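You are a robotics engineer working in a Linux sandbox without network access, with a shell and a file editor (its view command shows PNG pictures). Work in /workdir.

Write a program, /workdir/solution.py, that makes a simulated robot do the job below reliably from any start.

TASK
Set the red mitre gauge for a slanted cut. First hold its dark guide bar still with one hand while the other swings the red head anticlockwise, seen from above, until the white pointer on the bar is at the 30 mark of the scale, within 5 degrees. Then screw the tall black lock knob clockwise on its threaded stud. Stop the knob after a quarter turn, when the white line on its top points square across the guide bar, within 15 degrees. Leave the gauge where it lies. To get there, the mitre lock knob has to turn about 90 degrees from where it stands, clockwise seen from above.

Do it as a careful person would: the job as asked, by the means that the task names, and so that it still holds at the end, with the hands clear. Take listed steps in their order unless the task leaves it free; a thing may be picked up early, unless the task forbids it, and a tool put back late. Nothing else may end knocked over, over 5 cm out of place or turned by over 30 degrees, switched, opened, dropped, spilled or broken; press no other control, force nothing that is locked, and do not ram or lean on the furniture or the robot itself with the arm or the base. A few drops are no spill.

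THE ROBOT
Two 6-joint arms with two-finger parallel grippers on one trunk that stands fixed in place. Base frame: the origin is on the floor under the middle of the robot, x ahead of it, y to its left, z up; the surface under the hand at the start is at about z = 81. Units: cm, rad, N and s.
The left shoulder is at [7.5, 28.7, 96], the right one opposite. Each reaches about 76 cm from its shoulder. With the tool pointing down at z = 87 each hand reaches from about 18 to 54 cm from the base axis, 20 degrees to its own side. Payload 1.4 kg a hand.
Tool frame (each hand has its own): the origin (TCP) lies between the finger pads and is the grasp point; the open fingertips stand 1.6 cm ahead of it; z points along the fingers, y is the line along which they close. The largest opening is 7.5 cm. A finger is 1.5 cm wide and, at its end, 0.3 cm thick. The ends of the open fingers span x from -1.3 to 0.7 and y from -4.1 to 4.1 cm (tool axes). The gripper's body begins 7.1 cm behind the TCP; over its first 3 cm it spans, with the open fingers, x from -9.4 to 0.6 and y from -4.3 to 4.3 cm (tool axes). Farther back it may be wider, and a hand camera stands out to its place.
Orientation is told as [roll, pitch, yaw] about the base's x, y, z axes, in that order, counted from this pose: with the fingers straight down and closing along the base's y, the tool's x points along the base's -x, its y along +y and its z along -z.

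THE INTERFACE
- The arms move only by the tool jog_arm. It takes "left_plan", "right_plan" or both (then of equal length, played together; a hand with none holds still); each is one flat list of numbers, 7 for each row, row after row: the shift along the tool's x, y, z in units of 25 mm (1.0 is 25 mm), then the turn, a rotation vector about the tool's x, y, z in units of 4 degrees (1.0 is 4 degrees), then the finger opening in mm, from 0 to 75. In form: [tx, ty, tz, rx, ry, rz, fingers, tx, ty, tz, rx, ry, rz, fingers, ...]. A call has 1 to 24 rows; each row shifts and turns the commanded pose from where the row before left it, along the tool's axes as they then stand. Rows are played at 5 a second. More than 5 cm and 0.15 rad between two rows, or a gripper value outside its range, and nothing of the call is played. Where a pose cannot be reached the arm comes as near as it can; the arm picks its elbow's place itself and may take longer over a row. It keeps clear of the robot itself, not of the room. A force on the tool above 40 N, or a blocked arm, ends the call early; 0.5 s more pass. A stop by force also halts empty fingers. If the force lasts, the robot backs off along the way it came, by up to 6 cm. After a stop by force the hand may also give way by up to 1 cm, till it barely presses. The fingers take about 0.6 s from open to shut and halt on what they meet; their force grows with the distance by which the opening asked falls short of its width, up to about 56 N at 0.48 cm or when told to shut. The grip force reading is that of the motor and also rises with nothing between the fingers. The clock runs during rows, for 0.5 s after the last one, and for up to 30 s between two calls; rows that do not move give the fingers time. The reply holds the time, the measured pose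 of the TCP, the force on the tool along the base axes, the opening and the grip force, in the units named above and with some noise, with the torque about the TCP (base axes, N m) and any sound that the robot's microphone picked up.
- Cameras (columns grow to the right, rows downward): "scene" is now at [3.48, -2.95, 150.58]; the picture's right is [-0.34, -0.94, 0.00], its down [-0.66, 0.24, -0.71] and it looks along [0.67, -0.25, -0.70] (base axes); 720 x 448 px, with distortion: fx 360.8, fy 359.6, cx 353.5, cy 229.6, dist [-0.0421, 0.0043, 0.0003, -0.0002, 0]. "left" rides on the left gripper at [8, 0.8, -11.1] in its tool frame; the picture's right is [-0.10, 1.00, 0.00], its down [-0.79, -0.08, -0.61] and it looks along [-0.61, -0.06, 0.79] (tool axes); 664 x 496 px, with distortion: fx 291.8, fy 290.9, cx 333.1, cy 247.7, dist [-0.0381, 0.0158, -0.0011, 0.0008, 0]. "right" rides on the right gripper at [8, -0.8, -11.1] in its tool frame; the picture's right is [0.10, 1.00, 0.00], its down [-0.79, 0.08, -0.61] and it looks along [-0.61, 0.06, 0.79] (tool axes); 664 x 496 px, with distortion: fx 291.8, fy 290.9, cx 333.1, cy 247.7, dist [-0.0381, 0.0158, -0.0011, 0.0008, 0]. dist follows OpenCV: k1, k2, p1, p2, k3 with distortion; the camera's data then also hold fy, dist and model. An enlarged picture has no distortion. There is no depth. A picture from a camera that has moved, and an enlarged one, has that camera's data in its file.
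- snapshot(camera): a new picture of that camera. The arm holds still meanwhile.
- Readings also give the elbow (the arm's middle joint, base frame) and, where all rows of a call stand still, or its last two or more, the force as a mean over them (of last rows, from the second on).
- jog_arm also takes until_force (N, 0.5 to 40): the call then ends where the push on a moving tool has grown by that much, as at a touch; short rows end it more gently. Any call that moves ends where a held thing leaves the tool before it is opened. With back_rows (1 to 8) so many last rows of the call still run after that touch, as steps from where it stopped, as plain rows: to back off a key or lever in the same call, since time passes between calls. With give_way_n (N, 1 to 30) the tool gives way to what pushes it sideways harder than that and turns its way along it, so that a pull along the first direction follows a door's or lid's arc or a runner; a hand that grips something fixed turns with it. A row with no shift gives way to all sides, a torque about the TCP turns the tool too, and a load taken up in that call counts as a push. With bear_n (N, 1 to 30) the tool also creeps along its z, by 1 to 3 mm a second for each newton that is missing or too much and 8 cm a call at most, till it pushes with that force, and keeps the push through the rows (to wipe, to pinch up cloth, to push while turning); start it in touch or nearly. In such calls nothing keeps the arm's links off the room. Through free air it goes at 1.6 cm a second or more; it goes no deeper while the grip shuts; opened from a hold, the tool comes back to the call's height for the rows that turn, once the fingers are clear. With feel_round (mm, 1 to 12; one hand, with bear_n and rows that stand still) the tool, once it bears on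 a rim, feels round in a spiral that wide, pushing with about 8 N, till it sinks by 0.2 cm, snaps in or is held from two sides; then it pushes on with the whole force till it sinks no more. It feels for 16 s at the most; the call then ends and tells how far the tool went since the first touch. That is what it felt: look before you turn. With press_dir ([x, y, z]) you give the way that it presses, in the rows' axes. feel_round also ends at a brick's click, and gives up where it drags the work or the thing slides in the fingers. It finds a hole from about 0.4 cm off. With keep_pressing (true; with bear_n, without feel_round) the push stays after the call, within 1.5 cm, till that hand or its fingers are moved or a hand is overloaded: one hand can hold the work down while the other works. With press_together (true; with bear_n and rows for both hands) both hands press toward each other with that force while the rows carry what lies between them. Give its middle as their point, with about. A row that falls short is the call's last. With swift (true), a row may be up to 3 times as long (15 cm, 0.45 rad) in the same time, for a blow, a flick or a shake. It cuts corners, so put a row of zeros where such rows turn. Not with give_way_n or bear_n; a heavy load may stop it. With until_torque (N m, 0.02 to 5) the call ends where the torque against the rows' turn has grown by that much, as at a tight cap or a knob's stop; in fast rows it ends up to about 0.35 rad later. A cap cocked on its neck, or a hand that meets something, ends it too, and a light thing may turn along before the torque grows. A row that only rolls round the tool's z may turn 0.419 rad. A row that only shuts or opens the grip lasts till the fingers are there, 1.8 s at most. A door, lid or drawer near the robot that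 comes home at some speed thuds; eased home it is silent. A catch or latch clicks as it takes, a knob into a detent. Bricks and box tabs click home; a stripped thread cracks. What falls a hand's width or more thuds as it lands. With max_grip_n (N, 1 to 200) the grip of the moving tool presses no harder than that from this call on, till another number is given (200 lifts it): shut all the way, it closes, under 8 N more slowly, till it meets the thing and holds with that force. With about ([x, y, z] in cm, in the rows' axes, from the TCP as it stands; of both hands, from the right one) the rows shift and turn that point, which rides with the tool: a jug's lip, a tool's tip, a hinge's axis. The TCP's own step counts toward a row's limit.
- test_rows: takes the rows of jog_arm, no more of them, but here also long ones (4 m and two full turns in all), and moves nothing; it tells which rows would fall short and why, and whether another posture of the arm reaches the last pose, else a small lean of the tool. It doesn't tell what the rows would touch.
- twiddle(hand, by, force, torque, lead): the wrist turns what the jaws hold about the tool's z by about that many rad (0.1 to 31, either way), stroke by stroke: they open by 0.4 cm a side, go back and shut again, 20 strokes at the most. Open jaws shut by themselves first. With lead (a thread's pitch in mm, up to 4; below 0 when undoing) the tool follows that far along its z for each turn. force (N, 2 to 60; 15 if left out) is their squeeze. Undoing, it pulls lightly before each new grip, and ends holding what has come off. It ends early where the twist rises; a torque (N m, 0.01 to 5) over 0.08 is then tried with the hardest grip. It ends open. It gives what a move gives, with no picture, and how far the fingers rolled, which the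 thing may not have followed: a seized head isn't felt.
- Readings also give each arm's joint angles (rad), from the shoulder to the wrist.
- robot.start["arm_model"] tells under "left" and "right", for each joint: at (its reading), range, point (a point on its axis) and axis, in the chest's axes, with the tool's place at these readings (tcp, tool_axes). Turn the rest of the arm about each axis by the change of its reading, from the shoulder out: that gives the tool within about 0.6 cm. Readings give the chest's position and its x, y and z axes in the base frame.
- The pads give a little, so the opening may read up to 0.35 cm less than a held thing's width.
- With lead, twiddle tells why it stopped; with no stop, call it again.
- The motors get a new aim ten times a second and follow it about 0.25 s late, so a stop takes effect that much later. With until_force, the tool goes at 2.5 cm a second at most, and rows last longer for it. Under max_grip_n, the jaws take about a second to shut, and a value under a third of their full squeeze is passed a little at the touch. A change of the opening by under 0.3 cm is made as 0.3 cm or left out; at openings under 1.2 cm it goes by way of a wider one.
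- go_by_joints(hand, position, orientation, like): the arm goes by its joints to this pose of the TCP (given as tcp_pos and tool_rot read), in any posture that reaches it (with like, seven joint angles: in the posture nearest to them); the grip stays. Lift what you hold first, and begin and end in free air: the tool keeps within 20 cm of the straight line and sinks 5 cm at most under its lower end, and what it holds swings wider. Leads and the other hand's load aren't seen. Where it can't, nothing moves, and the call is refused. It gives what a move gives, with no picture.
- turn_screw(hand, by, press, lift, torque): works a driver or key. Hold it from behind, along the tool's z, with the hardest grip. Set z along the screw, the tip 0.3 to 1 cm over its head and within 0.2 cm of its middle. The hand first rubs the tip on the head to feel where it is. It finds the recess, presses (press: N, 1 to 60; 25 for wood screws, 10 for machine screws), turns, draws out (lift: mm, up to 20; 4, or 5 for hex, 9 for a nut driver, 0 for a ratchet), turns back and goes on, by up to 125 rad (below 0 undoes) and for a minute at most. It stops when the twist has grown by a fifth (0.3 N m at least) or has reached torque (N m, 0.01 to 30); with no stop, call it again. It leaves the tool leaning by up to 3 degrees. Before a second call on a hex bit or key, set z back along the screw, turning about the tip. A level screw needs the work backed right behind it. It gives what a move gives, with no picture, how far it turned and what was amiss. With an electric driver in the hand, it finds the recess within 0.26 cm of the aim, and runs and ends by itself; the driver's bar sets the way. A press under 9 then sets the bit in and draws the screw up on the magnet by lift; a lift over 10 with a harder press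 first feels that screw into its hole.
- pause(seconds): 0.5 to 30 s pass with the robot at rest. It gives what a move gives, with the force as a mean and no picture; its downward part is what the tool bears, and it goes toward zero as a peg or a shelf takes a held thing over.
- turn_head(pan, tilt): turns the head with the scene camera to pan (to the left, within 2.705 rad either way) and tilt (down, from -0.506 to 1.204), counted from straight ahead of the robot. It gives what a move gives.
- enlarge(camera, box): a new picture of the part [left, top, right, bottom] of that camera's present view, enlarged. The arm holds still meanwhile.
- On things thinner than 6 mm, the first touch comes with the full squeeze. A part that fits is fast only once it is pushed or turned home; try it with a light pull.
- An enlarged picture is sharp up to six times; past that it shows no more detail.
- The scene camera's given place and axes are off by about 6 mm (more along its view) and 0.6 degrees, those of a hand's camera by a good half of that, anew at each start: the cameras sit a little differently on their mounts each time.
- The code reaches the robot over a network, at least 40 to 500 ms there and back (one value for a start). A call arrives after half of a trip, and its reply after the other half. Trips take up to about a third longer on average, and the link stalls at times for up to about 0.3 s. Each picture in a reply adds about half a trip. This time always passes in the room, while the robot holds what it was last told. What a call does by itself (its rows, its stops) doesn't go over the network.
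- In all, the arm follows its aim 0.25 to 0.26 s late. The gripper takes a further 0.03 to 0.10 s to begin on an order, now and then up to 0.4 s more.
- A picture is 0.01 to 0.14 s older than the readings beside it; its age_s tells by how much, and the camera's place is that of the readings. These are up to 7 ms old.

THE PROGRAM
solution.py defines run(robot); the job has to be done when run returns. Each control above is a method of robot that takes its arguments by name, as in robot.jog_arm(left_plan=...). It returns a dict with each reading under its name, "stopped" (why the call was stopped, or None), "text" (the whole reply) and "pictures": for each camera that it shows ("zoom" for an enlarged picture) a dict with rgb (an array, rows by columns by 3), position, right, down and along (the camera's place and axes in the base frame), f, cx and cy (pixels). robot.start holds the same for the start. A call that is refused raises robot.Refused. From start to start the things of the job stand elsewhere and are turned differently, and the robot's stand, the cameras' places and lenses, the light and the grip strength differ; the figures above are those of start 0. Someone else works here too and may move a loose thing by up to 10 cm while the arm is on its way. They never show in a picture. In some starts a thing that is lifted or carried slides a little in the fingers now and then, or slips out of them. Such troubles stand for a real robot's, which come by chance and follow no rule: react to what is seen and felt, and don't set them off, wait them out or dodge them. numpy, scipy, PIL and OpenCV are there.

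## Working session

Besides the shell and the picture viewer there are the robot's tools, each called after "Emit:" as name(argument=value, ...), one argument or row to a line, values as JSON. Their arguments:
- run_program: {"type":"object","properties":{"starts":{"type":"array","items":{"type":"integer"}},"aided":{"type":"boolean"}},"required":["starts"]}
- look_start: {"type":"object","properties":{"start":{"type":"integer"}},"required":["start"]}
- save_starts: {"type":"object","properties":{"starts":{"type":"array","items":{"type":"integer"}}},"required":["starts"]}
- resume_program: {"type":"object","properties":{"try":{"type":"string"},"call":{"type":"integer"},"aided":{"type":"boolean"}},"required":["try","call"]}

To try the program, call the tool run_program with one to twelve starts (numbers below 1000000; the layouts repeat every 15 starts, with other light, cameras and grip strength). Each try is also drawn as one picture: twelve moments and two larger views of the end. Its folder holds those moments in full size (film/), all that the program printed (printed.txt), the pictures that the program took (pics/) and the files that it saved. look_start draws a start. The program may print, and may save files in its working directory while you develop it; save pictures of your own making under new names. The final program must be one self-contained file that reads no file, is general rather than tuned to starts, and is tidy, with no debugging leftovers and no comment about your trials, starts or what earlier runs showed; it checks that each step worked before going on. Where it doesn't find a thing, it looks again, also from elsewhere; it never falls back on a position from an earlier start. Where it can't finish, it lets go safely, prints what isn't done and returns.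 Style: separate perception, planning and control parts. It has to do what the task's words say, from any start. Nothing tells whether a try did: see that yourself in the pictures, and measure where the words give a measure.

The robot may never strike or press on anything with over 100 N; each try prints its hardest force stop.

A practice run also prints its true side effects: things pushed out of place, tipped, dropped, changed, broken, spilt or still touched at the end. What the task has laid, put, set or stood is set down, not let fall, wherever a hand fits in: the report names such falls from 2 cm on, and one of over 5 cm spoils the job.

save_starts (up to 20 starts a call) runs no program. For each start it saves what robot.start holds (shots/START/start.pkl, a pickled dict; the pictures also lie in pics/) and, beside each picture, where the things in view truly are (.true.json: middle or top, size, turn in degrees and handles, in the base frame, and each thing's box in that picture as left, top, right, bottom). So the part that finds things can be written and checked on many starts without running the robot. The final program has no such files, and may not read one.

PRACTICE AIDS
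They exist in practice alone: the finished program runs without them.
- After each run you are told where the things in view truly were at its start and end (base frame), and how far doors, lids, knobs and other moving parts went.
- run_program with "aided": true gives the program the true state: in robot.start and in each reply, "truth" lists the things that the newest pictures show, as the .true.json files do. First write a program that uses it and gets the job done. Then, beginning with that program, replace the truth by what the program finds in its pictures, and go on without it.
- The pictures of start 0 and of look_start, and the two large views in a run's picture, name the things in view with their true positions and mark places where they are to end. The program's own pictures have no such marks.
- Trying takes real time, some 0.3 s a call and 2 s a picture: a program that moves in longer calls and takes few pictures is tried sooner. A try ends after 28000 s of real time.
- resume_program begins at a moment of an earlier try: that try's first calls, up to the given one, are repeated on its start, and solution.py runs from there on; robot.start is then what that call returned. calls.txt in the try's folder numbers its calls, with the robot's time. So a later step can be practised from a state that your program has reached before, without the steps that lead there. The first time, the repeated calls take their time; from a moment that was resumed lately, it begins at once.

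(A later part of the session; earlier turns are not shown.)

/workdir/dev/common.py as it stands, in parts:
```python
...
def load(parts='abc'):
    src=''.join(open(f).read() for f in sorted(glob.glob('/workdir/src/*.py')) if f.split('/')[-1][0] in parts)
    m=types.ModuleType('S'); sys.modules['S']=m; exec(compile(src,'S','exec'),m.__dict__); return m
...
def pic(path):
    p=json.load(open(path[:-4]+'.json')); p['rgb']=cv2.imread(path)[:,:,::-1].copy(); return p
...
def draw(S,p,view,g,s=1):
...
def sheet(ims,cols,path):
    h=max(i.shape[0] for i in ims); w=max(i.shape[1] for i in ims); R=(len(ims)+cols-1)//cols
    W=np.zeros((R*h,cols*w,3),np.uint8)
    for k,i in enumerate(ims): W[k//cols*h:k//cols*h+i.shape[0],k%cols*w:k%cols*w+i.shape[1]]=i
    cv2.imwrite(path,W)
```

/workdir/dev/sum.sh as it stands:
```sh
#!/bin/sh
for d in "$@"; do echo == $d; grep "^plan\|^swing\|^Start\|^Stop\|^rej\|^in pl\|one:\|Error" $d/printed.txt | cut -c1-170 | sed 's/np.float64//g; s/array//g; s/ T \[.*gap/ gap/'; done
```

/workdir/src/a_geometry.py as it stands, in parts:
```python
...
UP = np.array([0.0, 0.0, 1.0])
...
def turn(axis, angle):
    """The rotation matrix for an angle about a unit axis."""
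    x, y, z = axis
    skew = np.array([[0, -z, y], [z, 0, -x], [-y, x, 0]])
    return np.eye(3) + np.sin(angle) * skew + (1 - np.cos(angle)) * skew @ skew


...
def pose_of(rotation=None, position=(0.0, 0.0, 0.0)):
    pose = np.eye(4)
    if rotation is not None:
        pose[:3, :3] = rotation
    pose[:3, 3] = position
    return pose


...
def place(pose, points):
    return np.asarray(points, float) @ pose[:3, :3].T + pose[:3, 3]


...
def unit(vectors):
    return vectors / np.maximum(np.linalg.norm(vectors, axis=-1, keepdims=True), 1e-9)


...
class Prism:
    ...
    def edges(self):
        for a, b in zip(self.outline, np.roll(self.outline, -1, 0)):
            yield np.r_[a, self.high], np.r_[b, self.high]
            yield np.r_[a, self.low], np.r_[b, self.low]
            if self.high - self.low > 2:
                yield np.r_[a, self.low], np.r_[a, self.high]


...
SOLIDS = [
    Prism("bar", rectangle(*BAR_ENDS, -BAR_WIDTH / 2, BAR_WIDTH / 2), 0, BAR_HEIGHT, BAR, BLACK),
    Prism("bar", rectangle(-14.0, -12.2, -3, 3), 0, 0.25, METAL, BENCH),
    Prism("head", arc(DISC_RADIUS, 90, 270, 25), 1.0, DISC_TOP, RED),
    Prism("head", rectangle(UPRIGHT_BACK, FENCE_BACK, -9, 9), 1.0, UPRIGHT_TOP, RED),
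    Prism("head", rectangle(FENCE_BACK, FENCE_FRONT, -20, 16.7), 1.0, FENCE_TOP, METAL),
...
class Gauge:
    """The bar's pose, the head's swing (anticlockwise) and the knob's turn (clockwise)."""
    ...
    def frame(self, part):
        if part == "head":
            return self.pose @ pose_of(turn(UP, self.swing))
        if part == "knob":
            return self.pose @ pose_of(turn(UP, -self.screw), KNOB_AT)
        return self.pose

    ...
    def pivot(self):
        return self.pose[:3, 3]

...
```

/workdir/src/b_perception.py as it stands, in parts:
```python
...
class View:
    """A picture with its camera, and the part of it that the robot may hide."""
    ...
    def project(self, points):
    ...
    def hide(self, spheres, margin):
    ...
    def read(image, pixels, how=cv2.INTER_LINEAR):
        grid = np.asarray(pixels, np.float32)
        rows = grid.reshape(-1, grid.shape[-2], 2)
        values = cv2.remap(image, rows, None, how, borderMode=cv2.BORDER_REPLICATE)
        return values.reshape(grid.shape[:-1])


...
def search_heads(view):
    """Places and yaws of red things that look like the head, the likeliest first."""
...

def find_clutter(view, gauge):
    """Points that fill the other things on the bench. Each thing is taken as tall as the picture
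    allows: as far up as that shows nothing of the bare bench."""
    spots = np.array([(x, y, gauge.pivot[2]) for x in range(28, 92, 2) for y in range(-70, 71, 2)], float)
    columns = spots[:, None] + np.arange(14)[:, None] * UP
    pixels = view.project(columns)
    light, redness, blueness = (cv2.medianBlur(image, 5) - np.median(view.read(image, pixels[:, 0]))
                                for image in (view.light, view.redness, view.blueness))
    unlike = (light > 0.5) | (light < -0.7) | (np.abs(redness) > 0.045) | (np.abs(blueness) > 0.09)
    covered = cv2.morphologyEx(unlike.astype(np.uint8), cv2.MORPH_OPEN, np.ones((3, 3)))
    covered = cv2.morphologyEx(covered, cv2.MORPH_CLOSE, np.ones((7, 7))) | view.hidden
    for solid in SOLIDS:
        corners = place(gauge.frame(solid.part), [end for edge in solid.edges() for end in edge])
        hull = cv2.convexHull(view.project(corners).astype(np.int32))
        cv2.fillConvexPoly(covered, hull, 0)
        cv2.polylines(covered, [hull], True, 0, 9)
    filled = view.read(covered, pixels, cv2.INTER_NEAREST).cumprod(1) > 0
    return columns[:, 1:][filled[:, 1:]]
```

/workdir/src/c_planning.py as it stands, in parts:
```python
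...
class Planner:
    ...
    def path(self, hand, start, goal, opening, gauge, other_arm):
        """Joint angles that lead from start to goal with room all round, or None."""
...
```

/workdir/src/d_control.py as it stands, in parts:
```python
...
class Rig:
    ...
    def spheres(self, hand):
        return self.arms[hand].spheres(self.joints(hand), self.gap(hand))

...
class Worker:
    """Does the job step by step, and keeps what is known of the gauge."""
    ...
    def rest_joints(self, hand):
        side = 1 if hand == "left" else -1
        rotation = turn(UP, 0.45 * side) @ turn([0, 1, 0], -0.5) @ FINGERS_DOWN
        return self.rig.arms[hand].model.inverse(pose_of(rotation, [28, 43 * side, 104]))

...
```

```bash
cd /workdir && grep "^plan\|^Start\|^Stop\|^survey\|one:" runs/011_start6/printed.txt | sed 's/np.float64//g; s/array//g' | cut -c1-170; cat dev/common.py dev/t9.py; for s in 3 5 10 11 12; do echo == $s; grep "^survey\|^swing\|^plan" runs/011_start$s/printed.txt | sed 's/np.float64//g; s/array//g' | cut -c1-150; done
```

```text
survey (([41.04, 15.14, 81.45]), ([-88.31,  -0.03]), 441, 175, (0.88)) -0.07997203459918265
plan head [30.   -0.08] r at[14.8 -0.   1.6] yaw180 p0.60 l0.00 sl0.00 c0.36 | l at[-1.9 -8.4  4.9] yaw60 p0.30 l-0.20 sl0.00 c1.03 room 4.7
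Starting the step again: the head does not follow the push.
survey (([41.08, 15.08, 81.42]), ([-88.48,  23.74]), 507, 169, (0.9)) -0.2638374319160458
plan head [30.   -0.26] r at[14.6 -0.   1.6] yaw180 p0.45 l0.00 sl0.00 c0.20 | l at[-1.6 -7.9  4.9] yaw120 p0.15 l-0.40 sl0.00 c0.42 room 5.2
Starting the step again: the head does not follow the push.
survey (([41.3 , 15.05, 81.41]), ([-88.1 ,  23.52]), 508, 169, (0.9)) -0.3013536229992627
plan head [30.  -0.3] r at[14.5 -0.   1.7] yaw180 p0.30 l0.00 sl0.00 c0.11 | l at[-1.8 -7.8  4.9] yaw140 p-0.30 l-0.40 sl0.00 c0.66 room 5.5
Starting the step again: the left arm cannot reach its place.
survey (([41.47, 14.79, 81.39]), ([-88.25,  24.44]), 494, 166, (0.88)) -0.5339086234779968
plan head [30.   -0.53] r at[14.6 -0.   1.6] yaw180 p0.45 l0.00 sl0.00 c0.20 | l at[-1.6 -8.   4.9] yaw100 p0.30 l-0.40 sl0.00 c0.50 room 5.1
Starting the step again: the head does not follow the push.
survey (([41.83, 14.54, 81.44]), ([-87.87,  24.87]), 502, 167, (0.89)) -0.05771501941346103
plan head [30.   -0.06] r at[14.6 -0.   1.6] yaw180 p0.45 l0.00 sl0.00 c0.20 | l at[-1.6 -8.1  4.9] yaw80 p0.45 l-0.40 sl0.00 c0.61 room 5.4
Starting the step again: the head does not follow the push.
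survey (([42.02, 14.53, 81.44]), ([-87.39,  24.44]), 503, 167, (0.9)) -0.36920672262754206
plan head [30.   -0.37] r at[14.8 -0.   1.6] yaw180 p0.60 l0.00 sl0.00 c0.36 | l at[-1.8 -7.3  4.9] yaw-60 p0.30 l0.40 sl0.00 c0.44 room 5.3
Starting the step again: the head does not follow the push.
survey (([42.76, 14.  , 81.37]), ([-87.93,  26.74]), 497, 163, (0.88)) -0.26711531448725084
plan head [30.   -0.27] r at[14.6 -0.   1.6] yaw180 p0.45 l0.00 sl0.00 c0.20 | l at[-1.9 -8.1  4.8] yaw60 p0.60 l-0.40 sl0.00 c0.71 room 5.6
Starting the step again: the head does not follow the push.
survey (([43.03, 13.96, 81.36]), ([-87.38,  26.37]), 496, 164, (0.88)) -0.4857543371823551
plan head [30.   -0.49] r at[14.8 -0.   1.6] yaw180 p0.60 l0.00 sl0.00 c0.36 | l at[-1.6 -7.4  4.8] yaw-80 p-0.00 l0.40 sl0.00 c0.59 room 6.0
Starting the step again: the head does not follow the push.
survey (([43.34, 13.82, 81.37]), ([-87.29,  26.68]), 502, 163, (0.89)) 0.6576877898003715
plan head [30.    0.66] r at[14.8 -0.   1.6] yaw180 p0.60 l0.00 sl0.00 c0.36 | l at[-1.9 -8.   4.8] yaw40 p0.60 l-0.20 sl0.00 c0.48 room 5.1
Starting the step again: the head does not follow the push.
survey (([43.66, 13.67, 81.38]), ([-87.18,  27.13]), 505, 163, (0.89)) 0.3965036355296061
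plan head [30.   0.4] r at[14.8 -0.   1.6] yaw180 p0.60 l0.00 sl0.00 c0.36 | l at[-2.  -7.5  4.8] yaw-40 p0.60 l0.40 sl0.00 c0.76 room 5.6
Starting the step again: the head does not follow the push.
survey (([43.86, 13.59, 81.36]), ([-87.03,  27.27]), 500, 160, (0.88)) -0.6726314793829856
plan knob [27.27 90.  ] r at[14.6 -0.   1.6] yaw180 p0.45 l0.00 sl0.00 c0.20 | l at[ 0.1 -0.2  8.4] yaw112 p0.30 l0.00 sl0.00 c0.10 room 6.8
survey (([43.95, 13.63, 81.36]), ([-86.8 ,  26.57]), 505, 164, (0.89)) 92.17466557379454
Done: the head is at 26.6 degrees; its mark is 30.
Done: the knob is at 92.2 degrees; its mark is 90.
import sys,glob,pickle,json,types
def load(parts='abc'):
    src=''.join(open(f).read() for f in sorted(glob.glob('/workdir/src/*.py')) if f.split('/')[-1][0] in parts)
    m=types.ModuleType('S'); sys.modules['S']=m; exec(compile(src,'S','exec'),m.__dict__); return m
import numpy as np,cv2
np.set_printoptions(precision=2,suppress=True,linewidth=200)
def pic(path):
    p=json.load(open(path[:-4]+'.json')); p['rgb']=cv2.imread(path)[:,:,::-1].copy(); return p
def truth(i):
    t={}
    for c in ['scene','left','right']:
        for th in json.load(open(f'/workdir/shots/{i%15}/pics/000_{c}.true.json'))['things']: t[th['name']]=th
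    k=np.array(t['mitre lock knob']['pivot']); c=np.array(t['mitre gauge']['centre']); h=np.array(t['mitre fence']['handles'][0]); f=np.array(t['mitre fence']['centre'])
    d=f-h; yaw=np.arctan2(d[1],d[0])-np.pi/2
    return np.r_[t['mitre head']['pivot'][:2],81.],(yaw+np.pi)%(2*np.pi)-np.pi
def draw(S,p,view,g,s=1):
    im=(255*(np.asarray(p['rgb'])[:,:,::-1]/255)**.8).astype(np.uint8)
    im[view.hidden>0]=im[view.hidden>0]*0.6+np.array([60,0,0])
    im=cv2.resize(im,None,fx=s,fy=s,interpolation=cv2.INTER_CUBIC)
    if g is None: return im
    ch,px,n,b,a,sc=S.visible_edges(view,g)
    if len(ch)==0: return im
    off,st=S.match_edges(view,px,n,b,a,sc,0.15)
    for q,o,t,c in zip(px,off,st,sc):
        ok=abs(o)<max(.08*c,1.3) and t>.35
        cv2.circle(im,(int((q[0]+.5)*s),int((q[1]+.5)*s)),1,(0,255,0) if ok else (255,0,255),-1)
    return im
def sheet(ims,cols,path):
    h=max(i.shape[0] for i in ims); w=max(i.shape[1] for i in ims); R=(len(ims)+cols-1)//cols
    W=np.zeros((R*h,cols*w,3),np.uint8)
    for k,i in enumerate(ims): W[k//cols*h:k//cols*h+i.shape[0],k%cols*w:k%cols*w+i.shape[1]]=i
    cv2.imwrite(path,W)
import sys,time; sys.path.insert(0,'/workdir/dev')
from common import *
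S=load('ab')
ims=[]
for path in sys.argv[1:]:
    p=pic(path); v=S.View(p); H=S.search_heads(v); g=S.Gauge(S.pose_of(S.turn(S.UP,H[0][2]),H[0][1]))
    c=S.find_clutter(v,g); im=draw(S,p,v,None,1)
    for q in c:
        a,b=v.project(np.array([[q[0],q[1],81],q])).astype(int); cv2.circle(im,tuple(a),1,(0,int(255-(q[2]-81)*17),255),-1)
    ims.append(im)
sheet(ims,2,'/workdir/dev/a.png')
== 3
survey (([ 37.31, -10.16,  81.18]), ([-75.18,   0.  ]), 534, 164, (0.87)) -0.5622323008900247
plan head [30.   -0.56] r at[12.5  0.   1.6] yaw-0 p-0.00 l0.00 sl0.00 c0.00 | l at[-2.1 -7.6  4.7] yaw-20 p0.75 l0.40 sl0.00 c0.92 room 5.0
swing 12.1 [None, None]
swing 27.3 [None, None]
swing 30.0 [None, (([34.5 ,  1.47]), 53, (0.96))]
survey (([ 37.24, -10.18,  81.27]), ([-75.29,  32.59]), 507, 146, (0.84)) -0.4364775785233959
plan knob [32.59 90.  ] r at[12.8 -0.   1.6] yaw180 p0.45 l0.00 sl0.00 c0.24 | l at[-0.2 -0.4  8.3] yaw68 p0.60 l0.00 sl0.00 c0.39 room 7.3
survey (([ 37.33, -10.13,  81.28]), ([-75.3 ,  32.42]), 503, 147, (0.83)) 92.33075696105809
== 5
survey (([59.44, -4.99, 81.62]), ([-127.36,   -0.03]), 513, 157, (0.87)) 0.32018328825620007
plan head [30.    0.32] r at[14.8 -0.   1.6] yaw180 p0.60 l0.00 sl0.00 c0.36 | l at[-1.4 -8.1  4.8] yaw80 p0.75 l-0.20 sl0.00 c1.20 room 5.0
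swing 12.1 [(([9.65, 1.13]), 110, (0.69)), (([10.87,  0.95]), 173, (0.81))]
swing 28.3 [(([26.09,  1.45]), 86, (0.6)), (([27.07,  0.75]), 174, (0.83))]
swing 31.3 [(([28.75,  1.43]), 89, (0.65)), (([29.68,  0.83]), 167, (0.82))]
survey (([59.08, -4.98, 82.06]), ([-127.5 ,   29.58]), 513, 151, (0.92)) 0.08557439668433953
== 10
survey (([52.75, -3.46, 81.01]), ([-118.12,   -0.26]), 411, 161, (0.87)) -0.21225530182760668
plan head [30.   -0.21] r at[14.8 -0.   1.6] yaw180 p0.60 l0.00 sl0.00 c0.36 | l at[-1.5 -8.1  4.9] yaw140 p0.15 l-0.40 sl0.00 c0.43 room 5.8
swing 12.0 [(([10.17,  0.85]), 190, (0.88)), (([9.36, 0.96]), 164, (0.73))]
swing 28.9 [(([26.55,  0.67]), 208, (0.9)), (([27.42,  0.74]), 164, (0.77))]
swing 31.5 [(([28.55,  0.61]), 214, (0.92)), (([29.51,  0.71]), 170, (0.81))]
survey (([52.59, -3.48, 81.31]), ([-117.95,   28.52]), 478, 153, (0.9)) -0.01107548438382151
plan knob [28.52 44.99] r at[14.5 -0.   1.7] yaw180 p0.30 l0.00 sl0.00 c0.13 | l at[ 0.2 -0.4  8.3] yaw112 p0.60 l0.00 sl0.60 c0.52 room 6.4
survey (([52.8 , -3.53, 81.14]), ([-117.63,   28.26]), 486, 154, (0.91)) 48.25310463572148
plan knob [28.26 90.  ] r at[14.5 -0.   1.7] yaw180 p0.30 l0.00 sl0.00 c0.12 | l at[ 0.4 -0.2  8.3] yaw158 p0.60 l0.00 sl0.60 c0.52 room 6.4
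survey (([52.86, -3.56, 81.2 ]), ([-117.1 ,   27.86]), 484, 155, (0.9)) 94.14508134955645
== 11
survey (([46.87, -1.57, 81.85]), ([68.83, -0.05]), 484, 165, (0.83)) 0.11675572232800173
plan head [30.    0.12] l at[12.6  0.1  1.8] yaw-0 p-0.15 l-0.10 sl0.10 c0.45 | r at[-1.9 -7.3  4.8] yaw-60 p0.60 l0.40 sl0.71 c0.95 room 5.7
swing 12.1 [(([13.69,  1.02]), 64, (0.97)), (([14.34,  0.89]), 84, (0.97))]
swing 25.4 [(([24.96,  0.85]), 69, (0.99)), (([26.74,  0.83]), 89, (0.96))]
swing 28.4 [(([27.17,  0.87]), 70, (0.99)), (([28.84,  0.81]), 93, (0.95))]
survey (([46.86, -1.56, 81.81]), ([68.89, 27.59]), 454, 174, (0.86)) 0.6518003906371104
plan knob [27.59 90.  ] l at[12.7  0.1  1.8] yaw180 p0.30 l0.10 sl0.10 c0.49 | r at[-0.4 -0.2  8.3] yaw23 p0.60 l0.00 sl0.00 c0.40 room 6.0
survey (([46.72, -1.52, 81.84]), ([69.12, 27.35]), 446, 174, (0.85)) 91.07231232363641
== 12
survey (([ 47.9 , -11.82,  82.23]), ([-135.05,   -0.13]), 488, 160, (0.86)) -0.24331285794043772
plan head [30.   -0.24] r at[14.8 -0.   1.6] yaw180 p0.60 l0.00 sl0.00 c0.36 | l at[-1.5 -8.1  4.9] yaw140 p0.15 l-0.40 sl0.00 c0.47 room 5.8
swing 12.1 [(([12.52,  0.86]), 191, (0.86)), (([11.71,  0.84]), 183, (0.83))]
swing 26.9 [(([26.61,  0.69]), 181, (0.76)), (([26.38,  0.7 ]), 185, (0.88))]
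swing 29.9 [(([29.14,  0.76]), 178, (0.77)), (([28.81,  0.69]), 183, (0.88))]
survey (([ 47.74, -11.78,  82.49]), ([-134.93,   28.32]), 518, 155, (0.91)) -0.46889952431781523
plan knob [28.32 44.77] r at[14.5 -0.   1.7] yaw180 p0.30 l0.00 sl0.00 c0.13 | l at[ 0.2 -0.5  8.2] yaw112 p0.75 l0.00 sl0.75 c0.81 room 5.6
survey (([ 47.78, -11.8 ,  82.53]), ([-135.  ,   28.19]), 516, 157, (0.91)) 48.15276205476004
plan knob [28.19 90.  ] r at[14.5 -0.   1.7] yaw180 p0.30 l0.00 sl0.00 c0.12 | l at[ 0.5 -0.2  8.2] yaw158 p0.75 l0.00 sl0.75 c0.76 room 5.7
survey (([ 47.86, -11.83,  82.56]), ([-135.18,   28.15]), 512, 159, (0.9)) 92.48694431777673
```

```bash
cd /workdir && cat > dev/sweep.py <<'E'
import json,glob,numpy as np,cv2
from matplotlib.path import Path
E
cat > dev/sweep.py <<'E'
import json,glob,numpy as np,cv2
def rect(c,size,yaw):
    a=np.radians(yaw);R=np.array([[np.cos(a),-np.sin(a)],[np.sin(a),np.cos(a)]])
    return (np.array([[-1,-1],[1,-1],[1,1],[-1,1]])*np.array(size[:2])/2)@R.T+c[:2]
for s in range(15):
    th={}
    for k in (s,s+15,s+30):
        for f in glob.glob(f'shots/{k}/pics/*.true.json'):
            for t in json.load(open(f))['things']: th.setdefault(t['name'],t)
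    g=th['mitre gauge']; p=np.array(th['mitre head']['pivot'][:2]); out=[]
    for n,t in th.items():
        if 'mitre' in n or 'fence' in n: continue
        poly=rect(np.array(t['centre']),t.get('size',[12,12]),t.get('yaw',0)).astype(np.float32)
        ds=[]
        for sw in (0,30,35):
            a=np.radians(g['yaw']+sw);R=np.array([[np.cos(a),-np.sin(a)],[np.sin(a),np.cos(a)]])
            pts=np.array([(x,y) for x in (0.8,2.6) for y in np.linspace(-20,20.3,81)])@R.T+p
            ds.append(min(-cv2.pointPolygonTest(poly,tuple(map(float,q)),True) for q in pts))
        if min(ds)<8: out.append((n,np.round(ds,1).tolist()))
    print(s,g['centre'][:2],g['yaw'],out)
E
python3 dev/sweep.py
```

```text
0 [56.6, -0.1] 176.0 [('sharpener crank', [3.6, 8.5, 10.3]), ('shavings drawer', [3.1, 4.1, 5.4])]
1 [41.1, 2.7] 134.0 []
2 [40.8, 4.8] 125.0 []
3 [37.0, -12.1] -76.0 []
4 [37.8, -21.3] -148.0 [('sharpener crank', [4.6, 11.4, 12.9]), ('shavings drawer', [5.6, 10.9, 12.4])]
5 [58.4, -6.2] -127.0 []
6 [40.4, 13.6] -88.0 [('small white panel', [9.7, -0.3, -0.4]), ('large white panel', [7.9, -2.2, -2.3])]
7 [46.9, 1.3] 148.0 [('sharpener crank', [11.7, 4.5, 4.4]), ('shavings drawer', [16.4, 6.2, 5.0])]
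8 [40.9, -9.7] 101.0 []
9 [41.3, -2.2] 149.0 []
10 [52.9, -3.1] -119.0 []
11 [47.0, -0.2] 69.0 []
12 [48.0, -11.9] -135.0 [('sharpener crank', [7.9, 17.3, 18.4]), ('shavings drawer', [6.1, 15.2, 16.9])]
13 [36.4, -12.2] 130.0 []
14 [57.7, -18.2] -86.0 []
```

```bash
cd /workdir && cat > dev/things.py <<'E'
import json,glob,numpy as np
allth={}
for s in range(15):
    th={}
    for k in (s,s+15,s+30):
        for f in glob.glob(f'shots/{k}/pics/*.true.json'):
            for t in json.load(open(f))['things']: th.setdefault(t['name'],t)
    for n,t in th.items():
        if 'mitre' in n or 'fence' in n: continue
        allth.setdefault(n,[]).append((s,t['centre'][:2],t.get('yaw'),t.get('size')))
for n,l in allth.items():
    print(n,l[0][3]); print('   ',' '.join(f"{s}:({c[0]:.0f},{c[1]:.0f},{y})" for s,c,y,_ in l))
E
python3 dev/things.py; python3 - <<'E'
import sys; sys.path.insert(0,'/workdir/dev')
from common import *
import glob
ims=[]
for r in ['010_start0','011_start5','011_start6','010_start7','010_start14','011_start12']:
    f=sorted(glob.glob(f'/workdir/runs/{r}/pics/*_scene.png'))[1]; print(f); ims.append(cv2.imread(f))
sheet(ims,2,'/workdir/dev/a.png')
E
```

```text
sharpener crank None
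    0:(51,-30,None) 1:(51,-30,None) 2:(51,-30,None) 3:(51,-35,None) 4:(51,-50,None) 5:(51,-40,None) 6:(56,-30,None) 7:(51,-30,None) 8:(51,-40,None) 9:(56,-35,None) 10:(51,-30,None) 11:(61,-30,None) 12:(51,-40,None) 13:(51,-40,None) 14:(56,-50,None)
shavings drawer None
    0:(57,-30,None) 1:(57,-30,None) 2:(57,-30,None) 3:(57,-34,None) 4:(57,-50,None) 5:(57,-40,None) 7:(57,-30,None) 8:(57,-40,None) 9:(62,-34,None) 10:(57,-30,None) 11:(67,-30,None) 12:(57,-40,None) 13:(57,-40,None) 14:(62,-50,None)
pencil [15.0, 0.8, 0.7]
    0:(30,50,-90.0) 1:(30,50,-90.0) 2:(30,50,-90.0) 3:(30,45,-90.0) 4:(30,30,-90.0) 5:(30,40,-90.0) 6:(35,50,-90.0) 7:(30,50,-90.0) 8:(30,40,-90.0) 9:(35,45,-90.0) 10:(30,50,-90.0) 11:(40,50,-90.0) 12:(30,40,-90.0) 13:(30,40,-90.0) 14:(35,30,-90.0)
steel rod [20.0, 1.0, 1.0]
    3:(64,-48,-5.0) 4:(64,-63,-5.0) 13:(64,-53,-5.0)
blue tape hook None
    4:(51,55,None)
small white panel [40.0, 22.0, 1.6]
    4:(64,24,-92.0) 5:(64,34,-92.0) 6:(68,44,-92.0)
large white panel [45.0, 25.0, 1.6]
    4:(63,25,-89.0) 5:(63,35,-89.0) 6:(68,45,-89.0)
blue tape lock None
    4:(55,54,None)
blue tape measure [7.4, 7.5, 4.0]
    4:(54,58,-80.0)
short pine board [26.0, 12.0, 1.8]
    4:(40,-80,-88.0) 13:(40,-70,-88.0)
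/workdir/runs/010_start0/pics/007_scene.png
/workdir/runs/011_start5/pics/007_scene.png
/workdir/runs/011_start6/pics/007_scene.png
/workdir/runs/010_start7/pics/007_scene.png
/workdir/runs/010_start14/pics/007_scene.png
/workdir/runs/011_start12/pics/007_scene.png
```

View /workdir/dev/a.png

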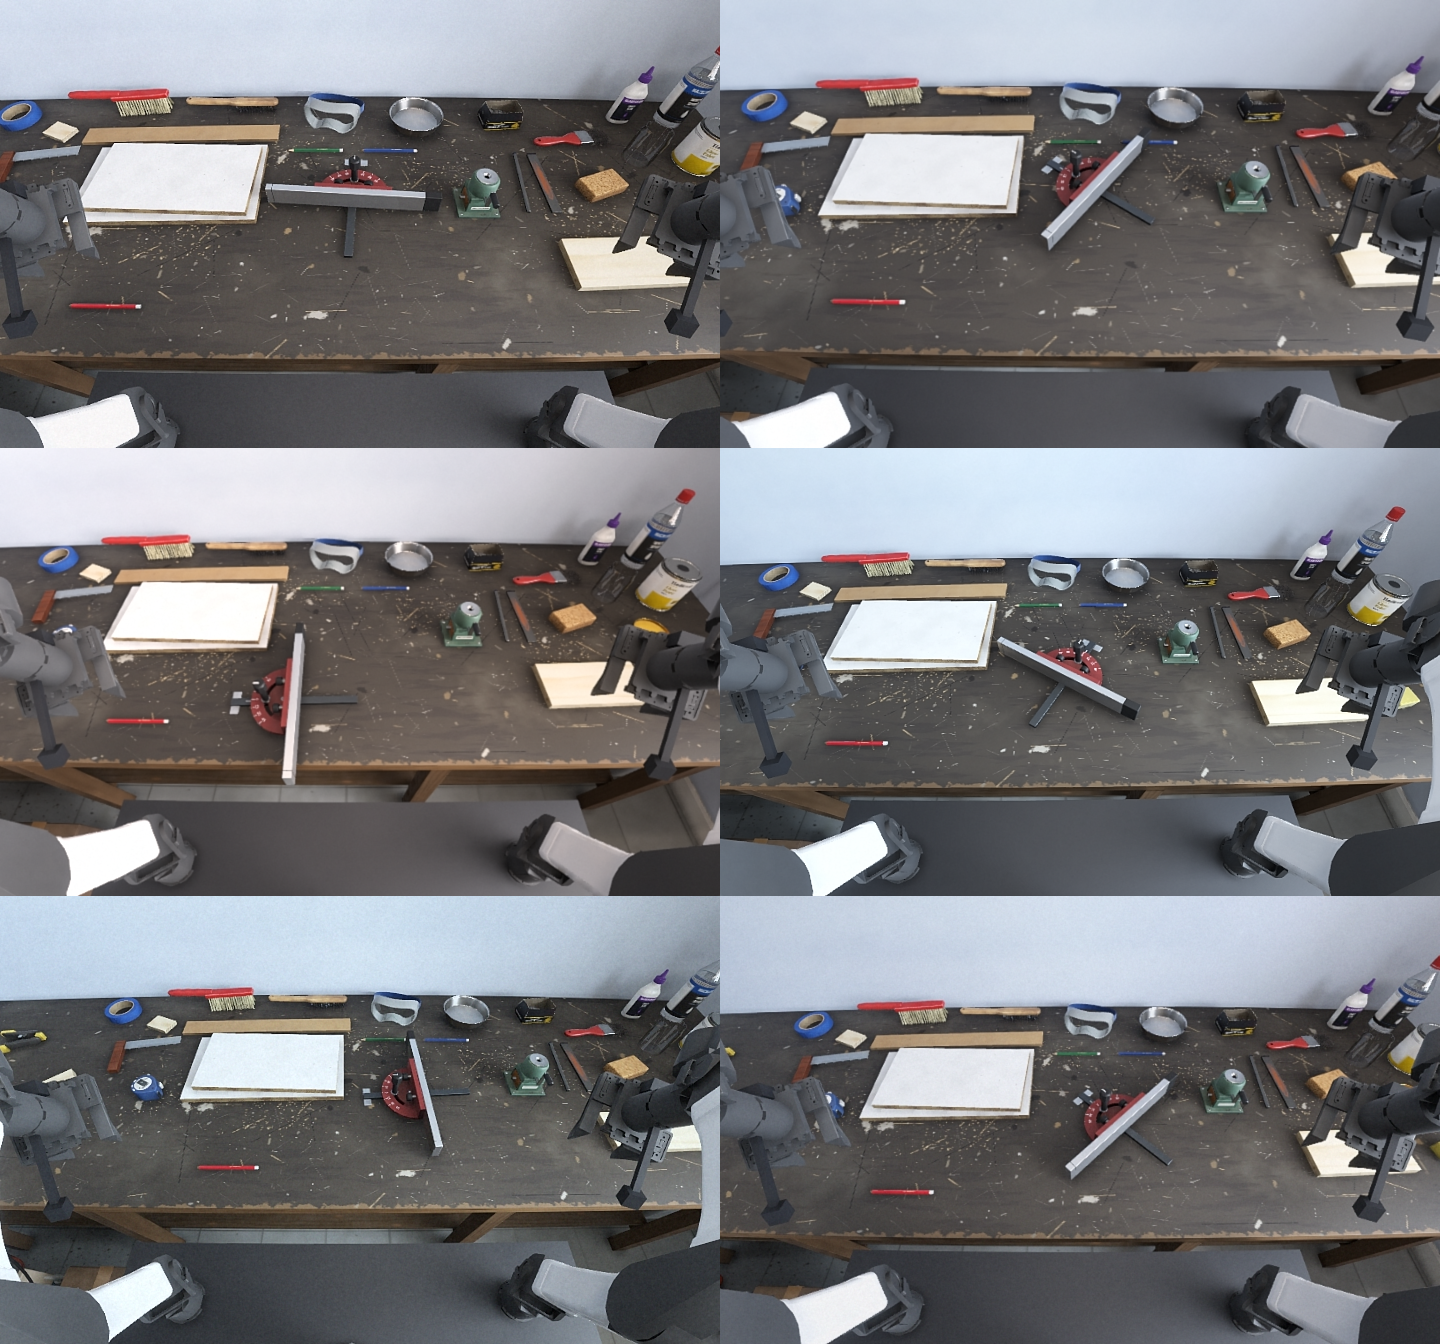

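```bash
cd /workdir && python3 - <<'E'
import re
p='src/b_perception.py'; s=open(p).read()
old=s[s.index('\n\n\n\ndef find_clutter'):]
new='''

def find_clutter(view, gauge):
    """Points that fill the other things on the bench. Wide, pale things are boards that lie flat.
    The rest is taken as tall as the picture allows: as far up as it shows no bare bench."""
    spots = np.array([(x, y, gauge.pivot[2]) for x in range(28, 92, 2) for y in range(-70, 71, 2)], float)
    columns = spots[:, None] + np.arange(14)[:, None] * UP
    pixels = view.project(columns)
    light, redness, blueness = (cv2.medianBlur(image, 5) - np.median(view.read(image, pixels[:, 0]))
                                for image in (view.light, view.redness, view.blueness))
    unlike = (light > 0.5) | (light < -0.7) | (np.abs(redness) > 0.045) | (np.abs(blueness) > 0.09)
    covered = cv2.morphologyEx(unlike.astype(np.uint8), cv2.MORPH_OPEN, np.ones((3, 3)))
    covered = cv2.morphologyEx(covered, cv2.MORPH_CLOSE, np.ones((7, 7))) | view.hidden
    for solid in SOLIDS:
        corners = place(gauge.frame(solid.part), [end for edge in solid.edges() for end in edge])
        hull = cv2.convexHull(view.project(corners).astype(np.int32))
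        cv2.fillConvexPoly(covered, hull, 0)
        cv2.polylines(covered, [hull], True, 0, 9)
    filled = view.read(covered, pixels, cv2.INTER_NEAREST).cumprod(1) > 0
    pale = ((light > 0.6) & (view.hidden == 0)).astype(np.uint8)
    boards = cv2.dilate(cv2.erode(pale, np.ones((25, 25))), np.ones((55, 55)))
    filled[view.read(boards, pixels[:, 0], cv2.INTER_NEAREST) > 0, 4:] = False
    return columns[:, 1:][filled[:, 1:]]


'''
s=s.replace(old,new); open(p,'w').write(s)
E
tail -32 src/b_perception.py | head -8
cat > dev/t9.py <<'E'
import sys,time; sys.path.insert(0,'/workdir/dev')
from common import *
S=load('abcd')
class Fake:
    def __init__(s,i): s.start=pickle.load(open(f'/workdir/shots/{i}/start.pkl','rb'))
def world(run):
    i=int(run.split('start')[1]); w=S.Worker(Fake(i))
    p=pic(sorted(glob.glob(f'/workdir/runs/{run}/pics/*_scene.png'))[1]); v=S.View(p)
    for h in S.HANDS: v.hide(w.rig.arms[h].spheres(w.rest_joints(h),7.5),1.0)
    H=S.search_heads(v); g=S.Gauge(S.pose_of(S.turn(S.UP,H[0][2]),H[0][1]))
    return w,p,v,g,S.find_clutter(v,g)
if __name__=='__main__':
    ims=[]
    for run in sys.argv[1:]:
        w,p,v,g,c=world(run); im=draw(S,p,v,None,1)
        for q in c:
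            a,b=v.project(np.array([[q[0],q[1],81],q])).astype(int); cv2.circle(im,tuple(map(int,a)),1,(0,int(255-(q[2]-82)*21),255),-1)
        ims.append(im)
    sheet(ims,2,'/workdir/dev/a.png')
E
python3 dev/t9.py 010_start0 011_start5 011_start6 010_start4 010_start14 011_start11; nproc
```

```text
    for half, count in ((1.2, 17), (0.2, 11)):
        shifts = shift + np.array(list(product(np.linspace(-half, half, count), repeat=3)))
        pixels = views[0].project(points - shifts[:, None])
        edge = np.array([np.hypot(rise(view.light, pixels) / 0.12, rise(view.blueness, pixels) / 0.035)
                         for view in views])
        shift = shifts[((edge / (1 + edge)).mean((0, 2)) - 0.02 * (shifts ** 2).sum(1)).argmax()]
    return shifted(mount, shift)

2
```

View /workdir/dev/a.png

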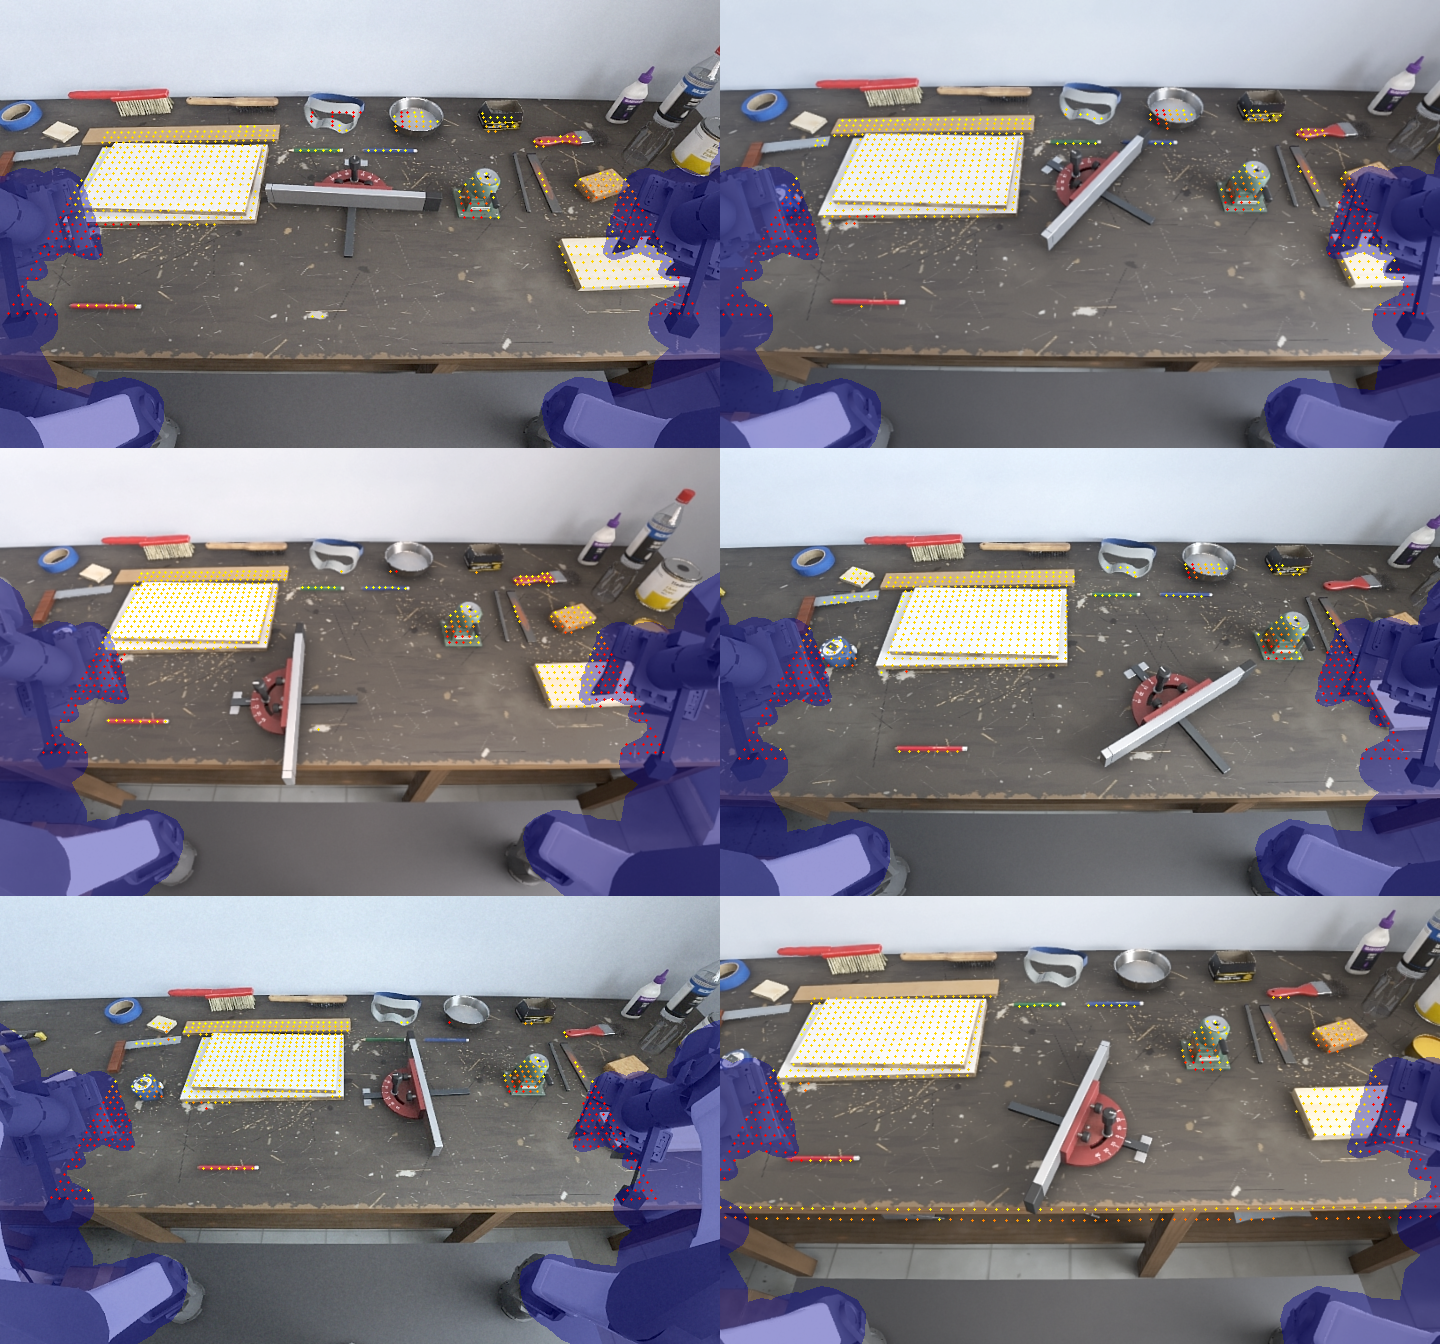

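```bash
cd /workdir && python3 - <<'E'
p='src/b_perception.py'; s=open(p).read()
old=s[s.index('def find_clutter'):]
new='''def find_clutter(view, gauge):
    """Points that fill the other things on the bench. Wide, pale things are boards that lie flat.
    The rest is taken as tall as the picture allows, and may overhang toward the camera."""
    grid = np.meshgrid(np.arange(28, 92, 2), np.arange(-70, 71, 2), gauge.pivot[2] + np.arange(14), indexing="ij")
    columns = np.stack(grid, -1)
    pixels = view.project(columns)
    light, redness, blueness = (cv2.medianBlur(image, 5) - np.median(view.read(image, pixels[:, :, 0]))
                                for image in (view.light, view.redness, view.blueness))
    unlike = (light > 0.5) | (light < -0.7) | (np.abs(redness) > 0.045) | (np.abs(blueness) > 0.09)
    covered = cv2.morphologyEx(unlike.astype(np.uint8), cv2.MORPH_OPEN, np.ones((3, 3)))
    covered = cv2.morphologyEx(covered, cv2.MORPH_CLOSE, np.ones((7, 7))) | view.hidden
    off_bench = view.read(covered, pixels[:, :, 0], cv2.INTER_NEAREST).mean(1) > 0.75
    for solid in SOLIDS:
        corners = place(gauge.frame(solid.part), [end for edge in solid.edges() for end in edge])
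        hull = cv2.convexHull(view.project(corners).astype(np.int32))
        cv2.fillConvexPoly(covered, hull, 0)
        cv2.polylines(covered, [hull], True, 0, 9)
    pale = ((light > 0.6) & (view.hidden == 0)).astype(np.uint8)
    boards = cv2.dilate(cv2.erode(pale, np.ones((25, 25))), np.ones((45, 45)))
    filled = view.read(covered, pixels, cv2.INTER_NEAREST) > 0
    filled[:, :, 4:] &= view.read(boards, pixels[:, :, 4:], cv2.INTER_NEAREST) == 0
    filled = np.logical_and.accumulate(filled, 2)
    filled[off_bench] = filled[:, :, 0] = False
    tall = columns[:, :, 7:][filled[:, :, 7:]]
    return np.vstack([columns[filled], tall + 2.5 * unit((view.centre - tall) * [1, 1, 0])])


'''
s=s.replace(old,new); open(p,'w').write(s)
E
python3 dev/t9.py 010_start0 011_start5 011_start6 010_start4 010_start14 011_start11; cat dev/t8.py
```

```text
import sys,time; sys.path.insert(0,'/workdir/dev')
from common import *
S=load('abc')
from dataclasses import replace
s=pickle.load(open('/workdir/shots/13/start.pkl','rb'))
arms={h:S.TrueArm(s,h) for h in S.HANDS}

def desc(j):
    R=j.grasp.pose[:3,:3]; lean=np.arcsin(R[2,1]); pitch=-np.arctan2(R[2,0],-R[2,2]); yaw=np.degrees(np.arctan2(-R[0,1],R[1,1]))
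    return f"{j.hand[0]} at{j.grasp.pose[:3,3].round(1)} yaw{yaw:.0f} p{pitch:.2f} l{lean:.2f} sl{np.arccos(j.grasp.way_out[2]):.2f} c{j.cost:.2f}"
if __name__=='__main__':
  for i in range(15):
    p,y=truth(i); g=S.Gauge(S.pose_of(S.turn(S.UP,y),p)); print(i,p,np.degrees(y).round())
    g1=replace(g,swing=30*S.DEG)
    for part,a,b in (('head',g,g1),('head',replace(g,swing=37*S.DEG),g1)):
        t=time.time(); r,c=S.plan_step(arms,a,b,part)
        print('   ',part,round(c,2),*( [desc(r[0]),'|',desc(r[1]),'room',round(S.room_between(r[0].spheres,r[1].spheres),1)] if r else []),f'{time.time()-t:.1f}s')
```

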